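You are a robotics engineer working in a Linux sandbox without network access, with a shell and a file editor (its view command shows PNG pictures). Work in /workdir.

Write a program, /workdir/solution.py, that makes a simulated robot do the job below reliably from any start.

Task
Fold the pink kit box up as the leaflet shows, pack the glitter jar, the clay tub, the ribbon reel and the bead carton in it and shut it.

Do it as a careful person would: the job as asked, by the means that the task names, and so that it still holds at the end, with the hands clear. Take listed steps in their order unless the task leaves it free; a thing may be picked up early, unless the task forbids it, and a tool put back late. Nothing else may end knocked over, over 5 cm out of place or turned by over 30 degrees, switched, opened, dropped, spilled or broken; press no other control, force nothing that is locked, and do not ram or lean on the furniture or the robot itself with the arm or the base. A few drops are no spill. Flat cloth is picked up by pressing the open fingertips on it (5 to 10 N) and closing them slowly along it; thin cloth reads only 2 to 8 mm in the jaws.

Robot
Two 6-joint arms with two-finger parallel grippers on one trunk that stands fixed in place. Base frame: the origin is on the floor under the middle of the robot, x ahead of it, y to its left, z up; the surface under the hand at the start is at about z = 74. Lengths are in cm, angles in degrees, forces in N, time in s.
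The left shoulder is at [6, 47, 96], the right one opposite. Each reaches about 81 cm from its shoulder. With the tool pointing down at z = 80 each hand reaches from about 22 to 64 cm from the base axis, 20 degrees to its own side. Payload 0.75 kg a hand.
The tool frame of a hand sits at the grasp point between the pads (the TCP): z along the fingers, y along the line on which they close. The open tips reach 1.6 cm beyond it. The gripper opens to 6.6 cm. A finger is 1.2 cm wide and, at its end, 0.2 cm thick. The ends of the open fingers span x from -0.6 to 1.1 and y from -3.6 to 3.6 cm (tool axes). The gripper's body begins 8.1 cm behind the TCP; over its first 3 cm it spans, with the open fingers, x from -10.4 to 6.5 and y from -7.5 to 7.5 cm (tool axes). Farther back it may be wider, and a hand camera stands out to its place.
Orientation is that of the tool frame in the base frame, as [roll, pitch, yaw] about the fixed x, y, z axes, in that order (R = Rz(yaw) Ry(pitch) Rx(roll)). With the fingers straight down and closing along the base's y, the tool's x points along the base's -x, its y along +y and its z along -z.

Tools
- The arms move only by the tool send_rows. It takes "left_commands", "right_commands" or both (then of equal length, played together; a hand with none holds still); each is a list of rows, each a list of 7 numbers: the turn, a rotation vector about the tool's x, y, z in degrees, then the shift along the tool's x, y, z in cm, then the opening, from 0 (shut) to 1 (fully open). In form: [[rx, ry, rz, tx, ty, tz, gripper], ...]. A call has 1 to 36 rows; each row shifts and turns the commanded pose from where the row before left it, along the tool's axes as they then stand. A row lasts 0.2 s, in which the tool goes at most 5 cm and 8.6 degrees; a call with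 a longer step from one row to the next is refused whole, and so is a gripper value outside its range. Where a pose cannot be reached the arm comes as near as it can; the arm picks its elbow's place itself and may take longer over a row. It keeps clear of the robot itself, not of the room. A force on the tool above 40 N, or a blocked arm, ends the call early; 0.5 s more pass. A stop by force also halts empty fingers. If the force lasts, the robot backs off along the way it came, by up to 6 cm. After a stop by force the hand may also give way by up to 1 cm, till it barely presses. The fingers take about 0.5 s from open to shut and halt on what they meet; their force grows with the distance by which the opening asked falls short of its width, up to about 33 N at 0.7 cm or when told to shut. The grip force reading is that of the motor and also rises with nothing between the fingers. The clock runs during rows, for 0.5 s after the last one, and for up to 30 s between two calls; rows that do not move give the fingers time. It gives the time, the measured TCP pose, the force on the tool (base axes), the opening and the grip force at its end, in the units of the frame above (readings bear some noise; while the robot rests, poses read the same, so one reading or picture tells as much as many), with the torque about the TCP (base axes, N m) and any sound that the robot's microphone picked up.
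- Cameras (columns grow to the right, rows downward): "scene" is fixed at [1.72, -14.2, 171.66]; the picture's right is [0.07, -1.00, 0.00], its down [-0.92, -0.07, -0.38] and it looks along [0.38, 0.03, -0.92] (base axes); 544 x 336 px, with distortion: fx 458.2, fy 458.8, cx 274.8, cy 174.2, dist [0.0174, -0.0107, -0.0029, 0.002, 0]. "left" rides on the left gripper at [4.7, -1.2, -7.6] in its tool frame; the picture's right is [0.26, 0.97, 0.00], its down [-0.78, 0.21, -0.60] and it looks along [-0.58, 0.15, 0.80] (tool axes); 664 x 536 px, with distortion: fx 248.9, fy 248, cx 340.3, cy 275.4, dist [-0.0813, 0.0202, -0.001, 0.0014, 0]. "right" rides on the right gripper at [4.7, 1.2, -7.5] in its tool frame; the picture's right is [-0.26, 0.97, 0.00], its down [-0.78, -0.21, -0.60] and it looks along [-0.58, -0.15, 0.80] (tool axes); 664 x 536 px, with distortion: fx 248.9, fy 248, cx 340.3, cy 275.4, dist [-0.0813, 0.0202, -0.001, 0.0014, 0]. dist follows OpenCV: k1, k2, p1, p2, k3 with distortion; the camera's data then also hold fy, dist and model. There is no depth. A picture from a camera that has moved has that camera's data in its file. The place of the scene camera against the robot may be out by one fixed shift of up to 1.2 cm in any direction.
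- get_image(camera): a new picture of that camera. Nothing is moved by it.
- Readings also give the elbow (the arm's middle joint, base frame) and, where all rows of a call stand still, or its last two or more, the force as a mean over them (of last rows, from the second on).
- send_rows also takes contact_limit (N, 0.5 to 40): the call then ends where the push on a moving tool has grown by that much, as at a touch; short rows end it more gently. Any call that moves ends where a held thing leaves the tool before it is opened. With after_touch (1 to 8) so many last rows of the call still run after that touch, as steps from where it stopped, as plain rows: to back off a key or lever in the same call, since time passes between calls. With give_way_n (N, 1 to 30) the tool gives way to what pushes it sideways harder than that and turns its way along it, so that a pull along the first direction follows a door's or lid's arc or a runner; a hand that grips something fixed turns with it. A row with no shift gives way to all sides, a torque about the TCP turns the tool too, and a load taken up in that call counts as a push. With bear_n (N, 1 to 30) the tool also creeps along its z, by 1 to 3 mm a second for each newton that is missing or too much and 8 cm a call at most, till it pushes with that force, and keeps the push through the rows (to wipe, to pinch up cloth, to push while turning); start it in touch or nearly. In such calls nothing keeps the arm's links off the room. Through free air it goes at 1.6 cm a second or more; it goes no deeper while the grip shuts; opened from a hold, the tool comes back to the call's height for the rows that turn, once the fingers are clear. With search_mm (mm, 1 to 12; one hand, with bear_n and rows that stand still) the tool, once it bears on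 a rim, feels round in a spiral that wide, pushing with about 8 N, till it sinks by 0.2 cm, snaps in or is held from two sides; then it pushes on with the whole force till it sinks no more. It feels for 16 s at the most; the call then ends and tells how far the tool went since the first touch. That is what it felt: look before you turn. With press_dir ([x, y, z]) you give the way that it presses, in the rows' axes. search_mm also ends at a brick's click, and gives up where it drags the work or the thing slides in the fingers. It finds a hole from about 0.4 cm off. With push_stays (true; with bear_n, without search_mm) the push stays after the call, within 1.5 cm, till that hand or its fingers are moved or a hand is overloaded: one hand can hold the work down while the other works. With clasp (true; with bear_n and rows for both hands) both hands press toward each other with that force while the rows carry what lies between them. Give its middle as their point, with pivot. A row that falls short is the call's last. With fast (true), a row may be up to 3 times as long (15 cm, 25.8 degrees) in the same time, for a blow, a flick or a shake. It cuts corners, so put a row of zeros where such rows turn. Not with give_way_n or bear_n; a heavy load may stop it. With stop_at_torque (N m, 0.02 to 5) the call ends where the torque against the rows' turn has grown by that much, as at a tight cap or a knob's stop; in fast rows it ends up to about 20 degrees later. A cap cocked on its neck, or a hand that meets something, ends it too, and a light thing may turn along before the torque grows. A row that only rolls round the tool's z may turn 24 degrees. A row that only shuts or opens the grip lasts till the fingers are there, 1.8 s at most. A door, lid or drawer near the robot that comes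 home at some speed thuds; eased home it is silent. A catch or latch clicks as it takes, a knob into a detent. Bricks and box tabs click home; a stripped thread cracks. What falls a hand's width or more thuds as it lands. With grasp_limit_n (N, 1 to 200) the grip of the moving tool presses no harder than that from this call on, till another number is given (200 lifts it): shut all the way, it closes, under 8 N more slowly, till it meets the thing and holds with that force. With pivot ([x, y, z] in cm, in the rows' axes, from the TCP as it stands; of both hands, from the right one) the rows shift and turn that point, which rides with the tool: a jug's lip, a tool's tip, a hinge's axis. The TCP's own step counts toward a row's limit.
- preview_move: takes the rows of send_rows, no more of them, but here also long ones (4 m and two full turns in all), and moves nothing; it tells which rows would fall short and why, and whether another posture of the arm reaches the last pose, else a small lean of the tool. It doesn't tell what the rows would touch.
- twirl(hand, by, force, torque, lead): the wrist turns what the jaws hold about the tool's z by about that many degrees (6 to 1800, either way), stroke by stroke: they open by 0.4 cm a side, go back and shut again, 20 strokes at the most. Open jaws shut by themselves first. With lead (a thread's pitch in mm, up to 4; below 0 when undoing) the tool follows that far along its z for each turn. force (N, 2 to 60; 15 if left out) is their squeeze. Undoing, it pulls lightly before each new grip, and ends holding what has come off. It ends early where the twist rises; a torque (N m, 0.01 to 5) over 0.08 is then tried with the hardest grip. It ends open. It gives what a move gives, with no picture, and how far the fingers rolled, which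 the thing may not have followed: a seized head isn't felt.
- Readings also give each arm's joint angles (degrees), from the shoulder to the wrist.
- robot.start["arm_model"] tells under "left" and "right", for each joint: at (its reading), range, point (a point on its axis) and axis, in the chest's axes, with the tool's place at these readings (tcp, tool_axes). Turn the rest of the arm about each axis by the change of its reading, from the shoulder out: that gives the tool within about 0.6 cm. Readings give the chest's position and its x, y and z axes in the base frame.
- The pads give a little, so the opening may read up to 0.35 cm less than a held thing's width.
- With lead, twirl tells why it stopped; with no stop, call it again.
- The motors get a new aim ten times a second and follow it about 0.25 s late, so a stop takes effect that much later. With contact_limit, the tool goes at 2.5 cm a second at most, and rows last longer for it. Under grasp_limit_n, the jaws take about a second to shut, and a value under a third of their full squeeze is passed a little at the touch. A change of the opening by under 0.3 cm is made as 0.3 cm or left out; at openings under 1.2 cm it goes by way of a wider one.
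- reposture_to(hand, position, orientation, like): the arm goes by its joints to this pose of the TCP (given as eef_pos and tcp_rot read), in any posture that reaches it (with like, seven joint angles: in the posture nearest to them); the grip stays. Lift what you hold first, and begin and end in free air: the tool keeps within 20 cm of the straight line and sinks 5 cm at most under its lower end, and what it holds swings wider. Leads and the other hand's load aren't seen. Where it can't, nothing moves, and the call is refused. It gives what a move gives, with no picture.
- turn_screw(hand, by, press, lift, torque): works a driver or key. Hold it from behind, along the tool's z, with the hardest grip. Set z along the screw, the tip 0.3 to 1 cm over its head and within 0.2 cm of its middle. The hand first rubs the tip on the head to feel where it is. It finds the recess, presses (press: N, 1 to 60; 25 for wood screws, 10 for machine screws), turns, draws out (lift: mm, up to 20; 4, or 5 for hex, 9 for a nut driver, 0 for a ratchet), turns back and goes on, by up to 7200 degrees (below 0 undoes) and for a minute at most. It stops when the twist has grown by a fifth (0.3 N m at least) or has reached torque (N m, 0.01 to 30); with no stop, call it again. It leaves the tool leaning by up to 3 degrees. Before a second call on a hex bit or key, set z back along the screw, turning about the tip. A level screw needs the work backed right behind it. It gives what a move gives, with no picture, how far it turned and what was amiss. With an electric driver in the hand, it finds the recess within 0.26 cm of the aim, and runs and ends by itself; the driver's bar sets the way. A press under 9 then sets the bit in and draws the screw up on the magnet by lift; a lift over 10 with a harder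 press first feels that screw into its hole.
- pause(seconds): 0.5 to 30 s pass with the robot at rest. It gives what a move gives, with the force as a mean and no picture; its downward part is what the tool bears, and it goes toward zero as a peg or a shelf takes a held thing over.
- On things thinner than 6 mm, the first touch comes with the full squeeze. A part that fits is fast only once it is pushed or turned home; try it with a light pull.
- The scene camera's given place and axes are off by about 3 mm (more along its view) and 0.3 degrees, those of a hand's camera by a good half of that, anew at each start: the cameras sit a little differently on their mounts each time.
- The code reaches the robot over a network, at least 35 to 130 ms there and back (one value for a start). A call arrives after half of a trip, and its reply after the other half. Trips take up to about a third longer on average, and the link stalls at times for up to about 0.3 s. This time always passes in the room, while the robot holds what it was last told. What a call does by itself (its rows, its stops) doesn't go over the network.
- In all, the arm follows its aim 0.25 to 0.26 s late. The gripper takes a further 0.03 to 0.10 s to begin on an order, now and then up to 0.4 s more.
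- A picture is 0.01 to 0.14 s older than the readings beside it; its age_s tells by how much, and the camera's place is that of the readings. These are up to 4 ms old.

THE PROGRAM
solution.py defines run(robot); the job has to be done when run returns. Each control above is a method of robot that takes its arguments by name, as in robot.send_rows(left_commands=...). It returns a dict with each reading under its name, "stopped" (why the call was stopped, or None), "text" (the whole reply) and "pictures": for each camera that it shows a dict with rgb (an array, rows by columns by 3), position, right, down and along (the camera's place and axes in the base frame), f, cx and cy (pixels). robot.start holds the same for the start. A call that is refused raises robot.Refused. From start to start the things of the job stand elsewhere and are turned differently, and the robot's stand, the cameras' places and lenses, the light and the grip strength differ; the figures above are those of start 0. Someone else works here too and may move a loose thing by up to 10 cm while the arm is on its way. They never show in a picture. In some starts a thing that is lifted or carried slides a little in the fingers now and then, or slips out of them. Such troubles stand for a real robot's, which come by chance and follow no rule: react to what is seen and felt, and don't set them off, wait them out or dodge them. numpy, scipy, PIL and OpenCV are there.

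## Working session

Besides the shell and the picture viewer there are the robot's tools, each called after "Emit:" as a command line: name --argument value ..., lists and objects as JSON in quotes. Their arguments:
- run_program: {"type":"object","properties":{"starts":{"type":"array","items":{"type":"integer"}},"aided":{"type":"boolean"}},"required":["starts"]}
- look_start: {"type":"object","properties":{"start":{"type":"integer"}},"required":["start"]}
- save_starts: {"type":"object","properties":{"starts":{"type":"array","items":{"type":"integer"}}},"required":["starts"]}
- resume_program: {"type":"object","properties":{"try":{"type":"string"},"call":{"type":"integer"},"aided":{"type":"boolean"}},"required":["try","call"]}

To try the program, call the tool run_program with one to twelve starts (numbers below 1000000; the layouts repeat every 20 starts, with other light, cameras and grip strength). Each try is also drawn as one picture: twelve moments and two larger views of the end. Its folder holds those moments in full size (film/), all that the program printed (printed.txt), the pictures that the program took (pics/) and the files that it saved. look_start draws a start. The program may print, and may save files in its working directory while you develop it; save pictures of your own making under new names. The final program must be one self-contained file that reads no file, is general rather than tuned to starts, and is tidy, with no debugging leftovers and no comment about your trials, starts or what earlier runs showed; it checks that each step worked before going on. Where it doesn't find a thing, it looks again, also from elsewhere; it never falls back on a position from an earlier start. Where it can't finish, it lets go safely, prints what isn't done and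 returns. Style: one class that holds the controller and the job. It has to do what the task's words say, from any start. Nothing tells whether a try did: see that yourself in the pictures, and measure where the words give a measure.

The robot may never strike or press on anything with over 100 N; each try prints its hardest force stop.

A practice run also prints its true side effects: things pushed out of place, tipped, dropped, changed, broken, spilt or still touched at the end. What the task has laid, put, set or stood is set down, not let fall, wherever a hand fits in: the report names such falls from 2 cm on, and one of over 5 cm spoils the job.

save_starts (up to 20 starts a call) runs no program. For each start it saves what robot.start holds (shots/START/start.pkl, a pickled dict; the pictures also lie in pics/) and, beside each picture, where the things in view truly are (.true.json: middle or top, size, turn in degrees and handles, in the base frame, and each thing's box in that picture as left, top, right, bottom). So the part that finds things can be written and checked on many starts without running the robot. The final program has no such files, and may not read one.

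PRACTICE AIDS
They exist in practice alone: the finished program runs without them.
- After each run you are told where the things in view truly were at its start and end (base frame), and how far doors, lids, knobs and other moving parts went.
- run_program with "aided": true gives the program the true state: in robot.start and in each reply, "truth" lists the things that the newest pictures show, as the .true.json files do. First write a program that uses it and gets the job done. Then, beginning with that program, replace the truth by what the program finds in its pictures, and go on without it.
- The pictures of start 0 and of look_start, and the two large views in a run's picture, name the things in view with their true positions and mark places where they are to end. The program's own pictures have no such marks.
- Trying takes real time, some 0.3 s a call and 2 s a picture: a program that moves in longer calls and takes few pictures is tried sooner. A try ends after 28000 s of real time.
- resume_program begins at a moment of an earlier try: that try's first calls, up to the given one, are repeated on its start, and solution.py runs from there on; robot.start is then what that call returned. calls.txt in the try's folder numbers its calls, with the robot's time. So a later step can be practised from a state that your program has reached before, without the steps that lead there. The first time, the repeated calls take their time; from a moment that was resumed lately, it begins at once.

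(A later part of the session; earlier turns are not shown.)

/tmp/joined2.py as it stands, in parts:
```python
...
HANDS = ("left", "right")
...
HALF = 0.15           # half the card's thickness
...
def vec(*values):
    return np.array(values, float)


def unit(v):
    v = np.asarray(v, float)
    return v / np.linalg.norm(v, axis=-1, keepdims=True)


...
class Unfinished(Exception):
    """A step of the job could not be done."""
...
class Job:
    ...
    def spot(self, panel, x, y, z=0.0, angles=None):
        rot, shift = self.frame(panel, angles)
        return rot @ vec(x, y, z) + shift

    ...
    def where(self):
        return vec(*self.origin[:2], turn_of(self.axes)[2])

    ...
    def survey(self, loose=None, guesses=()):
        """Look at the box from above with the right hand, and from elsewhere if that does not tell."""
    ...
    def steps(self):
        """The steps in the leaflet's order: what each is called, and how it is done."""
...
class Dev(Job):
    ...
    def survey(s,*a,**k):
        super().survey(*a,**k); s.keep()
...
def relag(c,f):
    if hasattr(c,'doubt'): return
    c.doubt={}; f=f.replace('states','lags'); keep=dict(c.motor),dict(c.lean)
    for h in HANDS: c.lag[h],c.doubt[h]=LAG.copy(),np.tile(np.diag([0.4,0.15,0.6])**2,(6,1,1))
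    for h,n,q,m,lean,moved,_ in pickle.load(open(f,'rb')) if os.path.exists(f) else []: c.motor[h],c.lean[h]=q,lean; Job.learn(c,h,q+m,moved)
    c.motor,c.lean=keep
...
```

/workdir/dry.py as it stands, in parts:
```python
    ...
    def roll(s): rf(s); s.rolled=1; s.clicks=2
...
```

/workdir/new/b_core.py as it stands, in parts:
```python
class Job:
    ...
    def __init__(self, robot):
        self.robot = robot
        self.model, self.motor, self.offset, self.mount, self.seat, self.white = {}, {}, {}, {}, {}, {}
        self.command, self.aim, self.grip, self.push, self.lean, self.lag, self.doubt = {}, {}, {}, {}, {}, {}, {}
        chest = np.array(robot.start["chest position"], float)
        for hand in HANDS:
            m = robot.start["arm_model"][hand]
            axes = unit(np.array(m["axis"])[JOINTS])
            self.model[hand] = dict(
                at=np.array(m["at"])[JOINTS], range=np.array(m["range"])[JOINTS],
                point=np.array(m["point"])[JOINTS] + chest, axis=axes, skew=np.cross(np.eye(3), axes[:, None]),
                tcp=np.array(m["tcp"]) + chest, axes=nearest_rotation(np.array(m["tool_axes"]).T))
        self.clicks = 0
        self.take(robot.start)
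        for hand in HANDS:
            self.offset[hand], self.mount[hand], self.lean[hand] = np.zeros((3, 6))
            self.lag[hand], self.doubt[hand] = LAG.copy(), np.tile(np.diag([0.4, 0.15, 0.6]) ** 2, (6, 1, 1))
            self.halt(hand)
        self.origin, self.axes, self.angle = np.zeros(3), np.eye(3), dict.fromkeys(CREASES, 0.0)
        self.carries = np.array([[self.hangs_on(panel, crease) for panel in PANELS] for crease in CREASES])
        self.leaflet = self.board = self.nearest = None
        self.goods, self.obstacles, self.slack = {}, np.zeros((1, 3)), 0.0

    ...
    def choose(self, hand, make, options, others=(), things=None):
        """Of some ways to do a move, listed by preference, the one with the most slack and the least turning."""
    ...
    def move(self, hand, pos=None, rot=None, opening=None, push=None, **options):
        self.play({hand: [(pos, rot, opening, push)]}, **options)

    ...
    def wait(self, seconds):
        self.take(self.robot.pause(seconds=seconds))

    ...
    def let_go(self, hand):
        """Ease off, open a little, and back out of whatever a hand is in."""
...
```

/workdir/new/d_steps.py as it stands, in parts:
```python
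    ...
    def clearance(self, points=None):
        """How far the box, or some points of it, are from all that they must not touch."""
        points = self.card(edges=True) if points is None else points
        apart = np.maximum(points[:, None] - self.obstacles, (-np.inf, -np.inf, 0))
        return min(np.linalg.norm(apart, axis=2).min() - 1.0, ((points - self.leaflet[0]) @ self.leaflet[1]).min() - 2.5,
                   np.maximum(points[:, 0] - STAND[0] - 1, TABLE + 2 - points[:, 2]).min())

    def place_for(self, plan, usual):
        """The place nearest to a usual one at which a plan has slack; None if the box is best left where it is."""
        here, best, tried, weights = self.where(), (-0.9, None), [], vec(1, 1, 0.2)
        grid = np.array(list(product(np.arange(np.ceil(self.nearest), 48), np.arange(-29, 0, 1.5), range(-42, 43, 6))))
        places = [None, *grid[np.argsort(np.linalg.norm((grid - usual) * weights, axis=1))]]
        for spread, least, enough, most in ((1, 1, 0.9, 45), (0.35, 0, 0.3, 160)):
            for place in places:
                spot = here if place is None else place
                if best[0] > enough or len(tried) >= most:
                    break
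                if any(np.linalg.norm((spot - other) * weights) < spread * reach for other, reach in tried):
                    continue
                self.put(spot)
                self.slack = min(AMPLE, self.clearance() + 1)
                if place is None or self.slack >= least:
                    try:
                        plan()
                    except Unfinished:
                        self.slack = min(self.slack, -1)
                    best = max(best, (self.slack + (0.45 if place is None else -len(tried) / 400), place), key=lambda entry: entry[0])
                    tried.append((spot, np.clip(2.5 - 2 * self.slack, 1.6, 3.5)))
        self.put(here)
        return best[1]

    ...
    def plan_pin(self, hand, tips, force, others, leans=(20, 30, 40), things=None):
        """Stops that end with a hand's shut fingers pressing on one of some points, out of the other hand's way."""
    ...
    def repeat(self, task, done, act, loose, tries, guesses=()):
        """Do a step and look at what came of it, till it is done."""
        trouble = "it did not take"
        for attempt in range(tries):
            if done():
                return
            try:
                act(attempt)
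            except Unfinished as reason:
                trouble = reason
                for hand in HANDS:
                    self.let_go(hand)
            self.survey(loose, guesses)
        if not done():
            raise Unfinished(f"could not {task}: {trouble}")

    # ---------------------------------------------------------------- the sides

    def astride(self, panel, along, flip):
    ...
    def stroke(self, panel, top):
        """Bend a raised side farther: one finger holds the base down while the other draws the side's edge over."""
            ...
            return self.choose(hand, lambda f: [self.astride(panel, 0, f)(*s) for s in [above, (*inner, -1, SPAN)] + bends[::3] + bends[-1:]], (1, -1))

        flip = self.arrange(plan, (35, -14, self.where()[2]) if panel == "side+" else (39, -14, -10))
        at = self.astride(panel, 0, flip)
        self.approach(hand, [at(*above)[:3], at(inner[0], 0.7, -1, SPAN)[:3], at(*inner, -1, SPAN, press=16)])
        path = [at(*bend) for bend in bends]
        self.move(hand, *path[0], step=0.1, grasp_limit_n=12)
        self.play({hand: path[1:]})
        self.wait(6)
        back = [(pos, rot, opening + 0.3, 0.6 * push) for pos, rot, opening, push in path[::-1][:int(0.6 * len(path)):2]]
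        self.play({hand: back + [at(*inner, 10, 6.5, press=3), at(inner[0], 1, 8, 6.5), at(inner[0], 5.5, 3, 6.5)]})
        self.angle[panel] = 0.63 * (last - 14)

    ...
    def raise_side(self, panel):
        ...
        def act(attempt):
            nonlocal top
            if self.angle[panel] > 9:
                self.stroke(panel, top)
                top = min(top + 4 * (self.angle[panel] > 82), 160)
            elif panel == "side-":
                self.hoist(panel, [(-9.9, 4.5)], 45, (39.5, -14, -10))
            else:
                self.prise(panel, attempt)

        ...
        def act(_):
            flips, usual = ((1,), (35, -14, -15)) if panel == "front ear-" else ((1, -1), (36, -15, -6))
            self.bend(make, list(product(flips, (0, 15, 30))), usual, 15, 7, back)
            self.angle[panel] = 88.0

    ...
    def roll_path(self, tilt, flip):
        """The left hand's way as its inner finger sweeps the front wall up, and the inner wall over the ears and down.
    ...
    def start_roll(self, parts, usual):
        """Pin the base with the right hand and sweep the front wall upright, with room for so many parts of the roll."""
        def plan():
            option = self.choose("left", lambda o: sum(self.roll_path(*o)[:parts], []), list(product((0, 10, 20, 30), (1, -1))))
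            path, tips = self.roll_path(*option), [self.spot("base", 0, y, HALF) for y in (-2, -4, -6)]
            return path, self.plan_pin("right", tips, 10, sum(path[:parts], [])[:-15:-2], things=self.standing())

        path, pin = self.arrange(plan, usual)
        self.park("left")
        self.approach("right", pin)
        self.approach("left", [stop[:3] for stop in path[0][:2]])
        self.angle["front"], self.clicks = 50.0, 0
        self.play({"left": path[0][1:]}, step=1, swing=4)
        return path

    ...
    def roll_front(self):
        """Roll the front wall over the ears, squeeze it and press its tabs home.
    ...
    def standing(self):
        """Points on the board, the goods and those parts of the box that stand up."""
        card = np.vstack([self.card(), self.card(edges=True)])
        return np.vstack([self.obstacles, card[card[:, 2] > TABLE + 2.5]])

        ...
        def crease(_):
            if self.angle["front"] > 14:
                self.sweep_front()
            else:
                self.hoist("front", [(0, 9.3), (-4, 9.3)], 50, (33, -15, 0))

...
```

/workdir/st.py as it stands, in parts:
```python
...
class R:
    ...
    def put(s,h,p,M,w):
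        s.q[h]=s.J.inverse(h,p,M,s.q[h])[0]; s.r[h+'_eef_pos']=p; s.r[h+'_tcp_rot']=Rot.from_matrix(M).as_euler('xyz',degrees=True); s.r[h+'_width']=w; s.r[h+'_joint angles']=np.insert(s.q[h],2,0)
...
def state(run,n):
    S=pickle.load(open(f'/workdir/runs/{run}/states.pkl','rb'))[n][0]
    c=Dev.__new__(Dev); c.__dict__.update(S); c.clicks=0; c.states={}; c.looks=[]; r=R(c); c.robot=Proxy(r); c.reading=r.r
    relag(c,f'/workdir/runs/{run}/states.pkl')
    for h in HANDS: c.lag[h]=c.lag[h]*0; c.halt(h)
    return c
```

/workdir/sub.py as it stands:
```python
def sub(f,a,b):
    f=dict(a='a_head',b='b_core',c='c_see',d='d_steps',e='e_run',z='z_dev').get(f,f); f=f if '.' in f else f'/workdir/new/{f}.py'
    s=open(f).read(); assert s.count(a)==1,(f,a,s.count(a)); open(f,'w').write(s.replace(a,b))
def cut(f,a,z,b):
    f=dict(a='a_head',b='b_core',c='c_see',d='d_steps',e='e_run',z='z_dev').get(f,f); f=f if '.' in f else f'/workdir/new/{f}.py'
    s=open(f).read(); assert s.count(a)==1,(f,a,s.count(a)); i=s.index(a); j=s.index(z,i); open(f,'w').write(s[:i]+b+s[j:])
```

```bash
cd /workdir; ./seg 065_start50 426 470 | cut -c1-165; ./lg 054_start10 'CAL \{|PLACE' | cut -c1-200; grep 'CAL {' runs/065_start50/log.txt | cut -c120-330; grep -h 'PLACE start_roll' runs/06[25]*/log.txt | cut -c1-100
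```

```text
#426 LOOK 552 0.92 [37.1 -20. 18.2] err [-0. 0.1 0.2] FW=48/47? t=904 cpu 1
PLACE start_roll [34. -17. -42.] clear 0.1 l:(30,1) goods 1.7 r:(40,0,0,135) all 1.1 26s
#430 clamp r [45.6 -17.2 77.8] e [0.01 0.02 -0.06] [-0. -0.1 0.1] F [4 3 4] w 0.2 20.8 | S+=85 box=(37.2,-20.1,18.0)
#431 clamp r [45.5 -17.2 77.8] e [-0.03 -0.01 -0.05] [-0. -0. -0.] F [0 1 -1] w 0.2 21.1 | box=(37.1,-20.1,18.0)
#432 slide_box r [40.7 -23. 77.8] e [0.1 -0.02 -0. ] [0.2 -0.2 0.2] F [4 3 -3] w 0.2 21.0 | FW=46 box=(34.0,-17.1,-42.0)
#438 LOOK 503 0.82 [34.1 -17. -41.9] err [0.1 0.1 0.1] t=951 cpu 0
#444 travel l [45.2 -3.5 85.8] e [0.05 0. -0.1 ] [0. 0. -0.1] F [-6 6 1] w 1.48 0.0 | box=(34.1,-17.1,-42.0)
#445 approach l [45.2 -3.5 80. ] e [0.1 0.04 0. ] [0.1 0.1 0.2] F [1 0 2] w 1.48 0.1 | box=(34.1,-17.0,-42.0)
#446 start_roll l [39.3 -9.8 83. ] e [-0.39 -0.2 0.01] [-0.1 0.6 -0.2] F [-5 10 1] w 1.42 0.1 | F-=90 FW=91 WT=6 IW=5 F+=90
#447 roll_front l [37.5 -11.2 83.5] e [-1.5 -0.89 0.03] [-0.9 1.7 -0.4] F [0 8 2] w 1.91 0.0 | F-=96 WT=26 IW=13 F+=96
#448 roll_front l [37. -11.7 83. ] e [-1.51 -0.85 -0.14] [-0.9 1.7 -0.2] F [-2 10 3] w 2.43 0.0 | WT=38
#449 roll_front l [36.7 -12. 82.5] e [-1.47 -0.74 -0.23] [-0.8 1.7 -0.3] F [-2 9 3] w 2.95 0.0 | WT=49
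#450 roll_front l [36.2 -12.3 81.8] e [-1.61 -0.69 -0.34] [-0.8 1.5 -0.2] F [-2 9 4] w 3.49 0.2 | WT=61
#451 roll_front l [36.9 -11.9 81. ] e [-0.81 -0.07 -0.51] [0.3 1.3 0. ] F [-4 12 5] w 3.85 0.6 | F-=89 FW=87 WT=34 IW=2 F+=89
#452 roll_front l [38.5 -11. 81.3] e [0.36 0.39 -0.52] [0.6 -0. 0.4] F [6 -10 -3] w 3.82 0.1 | F-=87 FW=68 WT=29 F+=87
#453 roll_front l [40.7 -9.2 79.7] e [2.79 2.35 -1.08] [2.2 -0.3 2.7] F [-4 8 1] w 4.12 0.1 | FW=51 WT=28
#454 roll_front l [40.6 -9.1 78.8] e [2.82 2.53 -1.12] [2.7 -0.2 3. ] F [-4 8 2] w 4.12 0.1 | 
#455 roll_front l [40.7 -9.2 78. ] e [2.86 2.47 -1.04] [2.7 -0.2 3. ] F [-4 9 2] w 4.12 0.1 | 
#456 roll_front l [39.5 -10.2 77.5] e [1.61 1.38 -0.64] [1.3 0.1 1.6] F [0 1 3] w 3.53 0.4 | FW=55
#457 roll_front l [39.6 -10.5 77.5] e [1.72 1.13 0.13] [0.5 0.2 2.2] F [-6 17 10] w 2.88 3.4 | FW=60 IW=1
#458 roll_front l [40.2 -10.1 77.1] e [2.28 1.5 0.39] [0.4 0.2 2.7] F [-1 10 14] w 2.59 3.6 | FW=52 WT=35 IW=2 box=(34.2,-17.0,-42.0)
#459 roll_front l [40.5 -10.1 77.7] e [2.2 1.03 0.84] [-0. -0.5 1.8] F [3 0 4] w 1.13 4.3 | FW=59 WT=20 IW=-2 box=(34.2,-17.1,-43.0)
#460 roll_front l [40.1 -10.6 78. ] e [1.71 0.4 1.3 ] [-1.2 -0.5 1.7] F [-2 9 10] w 0.77 5.3 | FW=71 WT=16 IW=-3
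#461 press_tabs l [40.4 -10.3 77.7] e [2.01 0.7 0.97] [-0.7 -0.8 1.5] F [2 3 10] w 1.4 2.6 | FW=61 WT=28 IW=0
#462 press_tabs l [40.1 -10.1 77.6] e [1.7 0.92 0.11] [0.3 -0.3 1.6] F [4 -1 -1] w 1.35 1.2 | FW=62 IW=1 box=(34.2,-17.0,-43.0)
#463 clamp l [39.5 -10.7 78.2] e [1.09 0.3 0.62] [-0.7 -0.2 1.3] F [6 -8 -1] w 0.41 11.2 | F-=88 FW=80 WT=9 IW=-5 F+=88
#464 clamp l [39.5 -10.7 78.2] e [1.07 0.26 0.63] [-0.8 -0. 1.3] F [-5 11 10] w 0.4 11.2 | FW=81 WT=7
TROUBLE Unfinished('the left hand missed its hold')
#465 let_go l [39.6 -10.6 77.9] e [0.13 0.18 -0.25] [0.5 -0. -0.1] F [-4 10 2] w 1.91 0.1 | F-=87 FW=68 WT=23 IW=0 F+=87
#466 let_go l [38.1 -8.9 83.2] e [0.51 0.18 -0.32] [0.1 0. 0.2] F [4 -9 -3] w 1.89 0.5 | FW=66 WT=25
#467 let_go l [37.7 -9. 86.1] e [0.13 0.1 -0.37] [0.2 0.3 -0.2] F [1 0 -4] w 1.87 0.0 | FW=51 IW=1
#468 let_go r [32.1 -18.5 76.3] e [-0.07 0.7 0.38] [0.7 -0.6 0.9] F [-6 -3 10] w 1.4 0.1 | 
#469 let_go r [30.2 -21.3 81.1] e [0.28 0.23 0.32] [0.5 -0.5 -0.4] F [3 2 -5] w 1.49 0.1 | box=(34.3,-17.1,-43.0)
#470 let_go r [30.2 -21.3 84.2] e [0.19 0.22 0.44] [0.4 -0.4 0.1] F [0 0 -4] w 1.49 0.0 | 
== 054_start10
CAL {'left': array([-0.47, -0.17,  0.05,  1.4 , -0.03, -0.56]), 'right': array([ 0.56,  0.26, -0.49, -1.72,  0.46, -2.  ])} leaflet [ 65.7  -22.01  74.  ] board [42.66  6
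PLACE hoist [ 43.  -21.5   6. ] clear 0.2 r:(-30,-1) ease 2.3 l:(40,0,0,90) goods 1.3 3s
PLACE stroke None clear -0.5 r:1 goods 4.7 0s
PLACE bend [ 35.5 -23.   -6. ] clear 0.5 r:(1,0) stand 0.9 l:(10,2,0,0) goods 2.1 2s
PLACE bend [ 34. -23. -12.] clear 0.3 r:(1,30) stand 1.6 l:(30,0,-30,315) ease 1.2 18s
PLACE hoist None clear 0.4 r:(-15,1) goods 4.7 l:(40,0,0,45) all 0.1 12s
PLACE start_roll [ 34.  -18.5  12. ] clear 0.3 l:(0,1) goods 2.0 r:(20,0,-30,180) ease 1.6 1s
PLACE start_roll [ 35.5 -14.    6. ] clear 0.7 l:(30,1) ease 1.1 r:(20,2,-60,180) goods 0.9 3s
PLACE bend [ 38.5 -12.5   6. ] clear 0.6 l:(0,20,1) goods 1.1 r:1 stand 1.1 1s
PLACE bend [ 40.  -12.5  12. ] clear 0.2 l:(-4,20,1) ease 1.4 r:1 ease 2.9 1s
PLACE pack [ 34.  -12.5   6. ] clear 0.2 l:(40,0,-1) goods 2.5 1s
PLACE pack None clear 0.5 l:(40,-60,-1) goods 0.5 0s
PLACE pack [ 34.  -12.5   6. ] clear 0.2 l:(40,0,1) ease 1.4 11s
PLACE shut_lid [ 34. -14. -12.] clear 1.4 r:1 all 2.4 l:1 goods 4.1 l:(12,-4,1) ease 1.8 1s
PLACE shut_lid [ 38.5 -15.5 -18. ] clear 1.1 r:1 all 2.2 l:1 ease 2.5 l:(24,-4,1) ease 0.9 3s
6])} leaflet [ 65.71 -21.92  74.  ] board [42.61  6.15] [42.7, 6.2, 74.4] [0.1 0.1] [0.1 0.1] [0.1 0.2] [0.1 0.1]
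PLACE start_roll [ 33.   -9.5 -12. ] clear 1.8 l:(10,1) goods 1.4 r:(20,2,-30,180) all 1.0 8s
PLACE start_roll [32. -8.  0.] clear 1.9 l:(0,1) ease 3.7 r:(20,2,-30,270) goods 0.9 2s
PLACE start_roll [ 33.   -9.5 -12. ] clear 1.8 l:(0,1) ease 2.9 r:(20,2,-30,270) goods 1.0 6s
PLACE start_roll [32. -8.  0.] clear 1.8 l:(0,1) goods 2.1 r:(30,1,-30,45) goods 0.9 2s
PLACE start_roll [32. -8.  0.] clear 1.7 l:(0,1) goods 1.3 r:(20,2,-30,270) goods 0.9 2s
PLACE start_roll [ 33. -11.  18.] clear 0.5 l:(0,-1) stand 1.4 r:(20,2,-60,270) goods 1.1 18s
PLACE start_roll None clear 1.8 l:(30,1) ease 0.5 r:(20,2,-30,270) goods 1.1 1s
PLACE start_roll [35.  -9.5 -6. ] clear 1.8 l:(10,1) goods 1.5 r:(20,2,-30,270) goods 0.9 8s
PLACE start_roll [30. -8.  0.] clear 1.8 l:(0,1) goods 1.9 r:(20,2,-30,270) goods 1.0 10s
PLACE start_roll [ 37. -20.  18.] clear 0.7 l:(0,1) goods 1.1 r:(20,0,-30,180) ease 1.8 4s
PLACE start_roll [ 34. -17. -42.] clear 0.1 l:(30,1) goods 1.7 r:(40,0,0,135) all 1.1 26s
PLACE start_roll [31.  -9.5 -6. ] clear 1.8 l:(0,1) goods 1.5 r:(20,2,-30,270) goods 1.1 7s
```

```bash
cd /workdir; cat > t31.py <<'EOF'
from st import *
c=state('065_start50',426); print(c.nearest,c.board)
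def plan(self=c,parts=3):
    option = self.choose("left", lambda o: sum(self.roll_path(*o)[:parts], []), list(product((0, 10, 20, 30), (1, -1))))
    path, tips = self.roll_path(*option), [self.spot("base", 0, y, HALF) for y in (-2, -4, -6)]
    self.s1=self.slack; self.o=option
    return path, self.plan_pin("right", tips, 10, sum(path[:parts], [])[:-15:-2], things=self.standing())
for yaw in map(int,sys.argv[1:]):
    print('yaw',yaw)
    for y in (-11,-12.5,-14,-15.5,-17):
        row=[]
        for x in (30,32,34,35,36,38):
            c.put((x,y,yaw)); cl=c.clearance(); c.slack=min(1.5,cl+1); c.o=None
            if c.slack<0: row.append('  c%4.1f      '%cl); continue
            try: plan(); row.append('%4.1f/%4.1f t%d'%(c.slack,cl,c.o[0]))
            except Unfinished: row.append('   none %s  '%('L' if c.o is None else 'R'))
        print(y,*row,sep=' | ')
EOF
(timeout 550 python3 t31.py -6 6 > /tmp/a1.txt &  timeout 550 python3 t31.py 18 30 > /tmp/a2.txt; wait); cat /tmp/a1.txt /tmp/a2.txt
```

```text
33.705801131408705 [[31.56 13.41]
 [33.8  -3.7 ]
 [53.65 -1.12]
 [51.42 16.  ]]
yaw -6
-11 |  0.1/-0.9 t0 |  0.3/-0.7 t30 | -0.2/-0.7 t0 | -0.2/-0.7 t0 | -0.2/-0.8 t10 | -0.2/-0.7 t10
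-12.5 |  1.0/ 0.5 t0 |  0.6/ 0.3 t30 | -0.1/ 0.1 t10 |  0.1/-0.0 t10 |  0.1/-0.1 t10 |  0.3/-0.3 t20
-14 |  1.0/ 1.3 t10 |  0.9/ 1.6 t10 |  0.6/ 1.4 t20 |  0.3/ 1.3 t20 |  0.2/ 1.2 t20 |  0.3/ 1.0 t20
-15.5 |  0.8/ 1.3 t20 |  0.8/ 1.8 t20 |  0.8/ 1.8 t30 |  0.4/ 1.8 t30 |  0.3/ 1.8 t30 |  0.2/ 1.7 t30
-17 |  0.5/ 1.3 t20 |  0.8/ 1.8 t30 |  0.2/ 1.8 t30 |    none L   |    none L   |    none L  
yaw 6
-11 |  0.2/-0.8 t0 |  0.3/-0.7 t0 |  0.1/-0.9 t30 | -0.2/-0.9 t0 | -0.2/-1.0 t0 | -0.1/-0.9 t10
-12.5 |  0.4/-0.6 t0 |  0.6/-0.4 t0 |  0.5/-0.4 t30 |  0.0/-0.4 t10 |  0.1/-0.2 t10 |  0.4/-0.0 t20
-14 |  0.6/ 0.4 t0 |  0.9/ 0.5 t10 |  0.8/ 0.6 t30 |  0.9/ 0.7 t30 |  0.8/ 0.9 t30 |    none L  
-15.5 |  0.1/ 1.2 t10 |  0.1/ 1.5 t20 |    none L   |    none L   |    none L   |    none L  
-17 |    none L   |    none L   |    none L   |    none L   |    none L   |    none L  
33.705801131408705 [[31.56 13.41]
 [33.8  -3.7 ]
 [53.65 -1.12]
 [51.42 16.  ]]
yaw 18
-11 |    none L   |  0.2/-0.8 t0 |  0.2/-0.8 t0 |  0.1/-0.8 t10 |  0.1/-0.7 t20 | -0.3/-0.9 t10
-12.5 |    none L   |  0.1/-0.9 t0 |  0.0/-1.0 t0 |  0.1/-0.9 t10 |  0.1/-0.9 t20 |    none L  
-14 |    none L   | -0.1/-0.5 t0 |    none L   |    none L   |    none L   |    none L  
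-15.5 |    none L   |    none L   |    none L   |    none L   |    none L   |    none L  
-17 |    none L   |    none L   |    none L   |    none L   |    none L   |    none L  
yaw 30
-11 |   c-2.8       |    none L   |    none L   |    none L   |  0.1/-0.9 t0 | -0.2/-0.8 t0
-12.5 |   c-2.8       |    none L   |    none L   |    none L   |    none L   |    none L  
-14 |   c-2.8       |    none L   |    none L   |    none L   |    none L   |    none L  
-15.5 |   c-2.8       |    none L   |    none L   |    none L   |    none L   |    none L  
-17 |   c-2.8       |    none L   |    none L   |    none L   |    none L   |    none L  
```

```bash
cd /workdir; for a in "57 228 237" "41 206 215" "42 218 226" "47 458 468" "57 385 396"; do set -- $a; echo == $1; awk -F'[# ]' -v a=$2 -v b=$3 '/^#/{n=$2} n>=a && n<=b' runs/065_start$1/log.txt | grep -v -E 'travel|^!!|TROUBLE' | sed -E 's/ +/ /g; s/\[ /[/g' | cut -c1-140; done
```

```text
== 57
#230 approach r [29.4 -12.1 76.5] e [-0.02 0.03 0.15] [-0.2 0. -0.1] F [1 1 2] w 6.57 0.1 | 
#231 approach r [29.3 -12.3 75.9] e [-0.15 -0.17 0.1 ] [-0.2 0.2 -0.3] F [-3 -2 29] w 6.53 0.1 | 
#232 stroke r [29.7 -12.3 75.9] e [-0.21 -0.16 0.1 ] [-0.3 0.2 -0.6] F [-8 -9 24] w 5.64 0.0 | 
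#233 stroke r [32.2 -12.9 76.5] e [-0.32 -0.16 0.21] [-2. -1.8 2.4] F [-14 -9 31] w 2.67 11.7 | FW=0 S-=141 F-=-12 B-=-12
#234 pause S-=145 F-=-24 B-=-24
#237 stroke r [32. -12.8 76.7] e [-0.01 0.03 -0.03] [-0. -0.2 -0. ] F [0 0 -1] w 2.81 0.2 | S-=94 F-=-8 B-=-8 box=(39.7,-14.0,-13.0)
== 41
#208 approach r [33.1 -12.3 76.4] e [-0.06 0.05 0.02] [0.2 -0.1 0.1] F [2 1 2] w 6.52 0.1 | 
#209 approach r [33. -12.4 75.9] e [-0.1 -0.08 0.04] [-0.2 -0. -0.6] F [-8 -8 24] w 6.48 0.1 | 
#210 stroke r [33.8 -12.5 75.9] e [-0.1 -0.07 0.05] [-0.3 0.2 -0.7] F [-5 -6 24] w 4.96 0.1 | 
#211 stroke r [35.7 -13. 76.5] e [-0.33 0. 0.13] [-2.3 -2.2 2.4] F [-14 -7 30] w 2.96 9.8 | F-=-14 S-=142 B-=-14
#212 pause F-=-26 S-=145 B-=-26
#215 stroke r [35.4 -12.8 76.8] e [-0.18 0.11 0.08] [-0.2 0.2 0.1] F [-3 -2 2] w 3.28 1.0 | F-=-9 S-=127 B-=-9 box=(40.2,-13.8,-13.0)
== 42
#219 approach r [34.4 -13. 76.4] e [-0. -0.09 -0. ] [0.2 -0.2 0.2] F [1 0 2] w 6.55 0.1 | 
#220 approach r [34.4 -13. 76. ] e [-0.04 -0.15 0.12] [-0.1 -0.1 -0.9] F [-7 -6 25] w 6.47 0.1 | 
#221 stroke r [35.1 -13.2 76. ] e [-0.06 -0.16 0.15] [-0.3 0.1 -0.8] F [-7 -7 23] w 4.88 0.1 | box=(41.1,-14.9,-13.0)
#222 stroke r [37.1 -13.5 76.7] e [-0.25 -0.06 0.26] [-2.3 -2. 2.3] F [-15 -8 32] w 2.96 7.2 | S-=143 F-=-17 B-=-17
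#223 pause S-=146 F-=-26 B-=-26 box=(41.2,-14.8,-13.0)
#226 stroke r [36.8 -13.3 76.8] e [-0.13 0.15 0.01] [0.1 -0. 0.1] F [2 2 2] w 3.2 1.3 | S-=128 F-=-9 B-=-9 box=(41.4,-14.8,-13.0)
== 47
#458 roll_front l [35.4 -3.1 77.4] e [-0.08 -0.14 0.03] [-0.1 0. 0.1] F [1 -2 5] w 2.81 1.3 | IW=52
#459 roll_front l [35.5 -3. 76.8] e [-0.01 -0.05 0.06] [-0.2 -0. 0.3] F [2 -3 7] w 2.45 2.5 | FW=89 IW=60
#460 roll_front l [35.5 -2.4 76.8] e [-0.03 -0.13 -0.03] [-0. -0.2 0. ] F [3 -6 0] w 1.55 22.9 | WT=77 IW=92
#461 roll_front l [35.5 -2.6 76.9] e [-0.05 -0.34 0.2 ] [-0.8 0. 0.5] F [-3 5 2] w 1.4 18.2 | WT=74 IW=98
#462 roll_front l [35.4 -2.8 76.1] e [-0.07 0.14 -0.38] [0.2 0.4 0.3] F [-4 7 3] w 2.41 0.4 | FW=88 WT=75 IW=88
#463 roll_front l [35.5 -2.2 76. ] e [-0.09 0.08 -0.49] [0.6 0.1 -0.4] F [5 -10 -4] w 1.12 10.6 | S-=89 FW=90 WT=70 IW=108 S+=89
#464 roll_front l [35.4 -2.3 76.3] e [-0.14 -0.05 -0.13] [-0.2 0.2 0.2] F [-4 6 -1] w 0.83 33.1 | WT=75 IW=105 BW=1 tilt=1
#467 press_tabs l [35.6 -2.4 76.6] e [0.02 -0.02 0.12] [-0. -0. 0.1] F [-4 6 1] w 1.33 0.0 | WT=78 IW=101 BW=0 tilt=0
#468 let_go l [35.6 -2.4 76.6] e [0.03 0.01 0.04] [-0. -0.1 -0. ] F [-3 7 1] w 2.81 0.1 | 
== 57
#385 approach l [37.8 -5.6 76.8] e [-0.15 0. 0.21] [-0.5 -0.4 -0.2] F [1 -1 2] w 0.0 21.3 | 
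#386 approach l [37.8 -5.3 76. ] e [-0.18 0.24 0.02] [0.8 -0.4 -0.7] F [-5 6 20] w 0.0 21.4 | box=(36.4,-15.2,-10.0)
#389 approach r [44.6 -20.2 77.5] e [0.08 -0.01 -0.09] [-0.1 0.1 -0.2] F [0 0 1] w 3.2 0.1 | 
#390 clamp r [44.6 -20.2 77.5] e [0.05 -0.04 -0.13] [-0. 0.2 -0.2] F [5 2 0] w 0.2 27.3 | 
#391 clamp r [44.6 -20.3 77.5] e [0.04 -0.05 -0.12] [-0.1 0. -0.2] F [5 2 0] w 0.2 27.2 | 
#394 hoist r [45.4 -14.3 84.4] e [-0.03 -0.03 0.12] [-0.2 0.1 -0. ] F [-6 -6 -2] w 0.0 21.7 | FW=3 BW=-1 F+=86 box=(36.5,-15.4,-10.0) tilt=1
#395 let_go l [38. -5.6 76.2] e [0.12 -0.08 0.05] [-0.2 -0.2 0.3] F [-2 2 2] w 1.49 0.3 | FW=4 box=(36.1,-15.4,-10.0)
#396 let_go l [37.9 -3.9 81.7] e [0.03 -0.04 -0.21] [0.4 0.2 -0. ] F [6 -7 -3] w 1.49 0.0 | FW=7 BW=0 box=(36.1,-15.3,-10.0) tilt=0
```

```bash
cd /workdir; cp -r new new_065; cat > /tmp/ed.py <<'EOF'
from sub import *
sub('d','''        """Pin the base with the right hand and sweep the front wall upright, with room for so many parts of the roll."""
        def plan():
''','''        """Pin the base with the right hand and sweep the front wall upright, with room for so many parts of the roll.

        The wall has to face the left shoulder more or less, because the arm is too soft sideways to steer the roll.
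        """
        def plan():
            aslant = np.cross(unit((self.crease("front")[0] - self.model["left"]["point"][1]) * (1, 1, 0)), self.axes[:, 1])[2]
            self.slack = min(self.slack, 8 * (0.8 - abs(aslant)))
''')
sub('d','''        """The place nearest to a usual one at which a plan has slack; None if the box is best left where it is."""
        here, best, tried, weights = self.where(), (-0.9, None), [], vec(1, 1, 0.2)
''','''        """The place nearest to a usual one at which a plan has slack; None if the box is best left where it is.

        A place at which the step has gone wrong twice is avoided.
        """
        here, best, weights = self.where(), (-0.9, None), vec(1, 1, 0.2)
        tried = [(spot, 3.0) for spot in self.mishaps[1::2]]
''')
sub('d','''        trouble = "it did not take"
        for attempt in range(tries):
            if done():
                return
            try:
                act(attempt)
            except Unfinished as reason:
                trouble = reason
                for hand in HANDS:
                    self.let_go(hand)
            self.survey(loose, guesses)
        if not done():
''','''        trouble = "it did not take"
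        for attempt in range(tries):
            if done():
                break
            try:
                act(attempt)
            except Unfinished as reason:
                trouble = reason
                self.mishaps.append(self.where())
                for hand in HANDS:
                    self.let_go(hand)
            self.survey(loose, guesses)
        if not done():
''')
sub('d','''            raise Unfinished(f"could not {task}: {trouble}")

    # ---------------------------------------------------------------- the sides''','''            raise Unfinished(f"could not {task}: {trouble}")
        del self.mishaps[earlier:]

    # ---------------------------------------------------------------- the sides''')
sub('d','''        trouble = "it did not take"
        for attempt in range(tries):''','''        trouble, earlier = "it did not take", len(self.mishaps)
        for attempt in range(tries):''')
sub('d','''                self.stroke(panel, top)
''','''                self.stroke(panel, top)
                self.mishaps.clear()
''')
sub('b','''self.goods, self.obstacles, self.slack = {}, np.zeros((1, 3)), 0.0''','''self.goods, self.obstacles, self.slack, self.mishaps = {}, np.zeros((1, 3)), 0.0, []''')
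sub('d','''        self.wait(6)
        back = [(pos, rot, opening + 0.3, 0.6 * push) for''','''        self.wait(6)
        self.move(hand, push=0.3 * self.push[hand])
        back = [(pos, rot, opening + 0.3, 0.4 * push) for''')
sub('z','''    if hasattr(c,'doubt'): return''','''    c.mishaps=getattr(c,'mishaps',[])
    if hasattr(c,'doubt'): return''')
EOF
python3 /tmp/ed.py; cat > e.py <<'EOF'

def exp(c):
    for n,f in c.steps()[7:]: f()
EOF
./mk e.py; cat > t30.py <<'EOF'
from st import *
for run,n in [a.split(':') for a in sys.argv[1:]]:
    c=state(run,int(n)); print(run,n,c.where(),{k:round(v) for k,v in c.angle.items() if k in('front','top','inner')})
    c.clicks=1
    try: c.roll_front(); print('ok')
    except Unfinished as e: print('U',e)
EOF
grep -H 'FW=[45]./' runs/065_start4[12]/log.txt | cut -c1-110; timeout 500 python3 t30.py 065_start50:426 062_start36:431
```

```text
runs/065_start41/log.txt:#406 LOOK  631 0.85 [ 39.1 -15.5 -17.7] err [0.1 0.1 0.3] FW=51/49? t=796 cpu 1
runs/065_start42/log.txt:#417 LOOK  612 0.86 [ 38.4 -15.2 -17.7] err [0.4 0.7 0.3] FW=51/48? t=811 cpu 1
065_start50 426 [ 37.08 -20.01  18.16] {'front': 48, 'top': 0, 'inner': 0}
PLACE start_roll [ 34.  -15.5  -6. ] clear 1.8 l:(30,1) goods 0.8 r:(20,2,-30,270) goods 0.8 24s
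ok
062_start36 431 [ 35.77 -14.85  -6.74] {'front': 51, 'top': 0, 'inner': 0}
ok
```

```bash
cd /workdir && ls && wc -l new/*.py && cat e.py && cat mk
```

```text
__pycache__
brief.py
dry.py
dry2.py
e.py
e1.py
e2.py
e_front.py
e_keep.py
ex.py
ex_old.py
ex_v1.py
fallback_051.py
fallback_061.py
geo.py
kin.py
lf
lg
lib0.py
mk
mont.py
new
new_054
new_062
new_065
off.py
pics
rl.py
runs
seg
sh
shots
solution.py
src
st.py
start0
sub.py
t1.py
t10.py
t11.py
t12.py
t13.py
t14.py
t15.py
t16.py
t17.py
t18.py
t19.py
t2.py
t20.py
t21.py
t22.py
t23.py
t24.py
t25.py
t26.py
t27.py
t3.py
t30.py
t31.py
t4.py
t5.py
t6.py
t7.py
t8.py
t9.py
tr.py
v
vt.py
   218 new/a_head.py
   305 new/b_core.py
   422 new/c_see.py
   764 new/d_steps.py
    31 new/e_run.py
   130 new/z_dev.py
  1870 total

def exp(c):
    for n,f in c.steps()[7:]: f()
#!/bin/bash
cd /workdir; cat new/[a-e]_*.py new/z_dev.py > solution.py; [ -n "$1" ] && cat $1 >> solution.py; python3 -m py_compile solution.py
```

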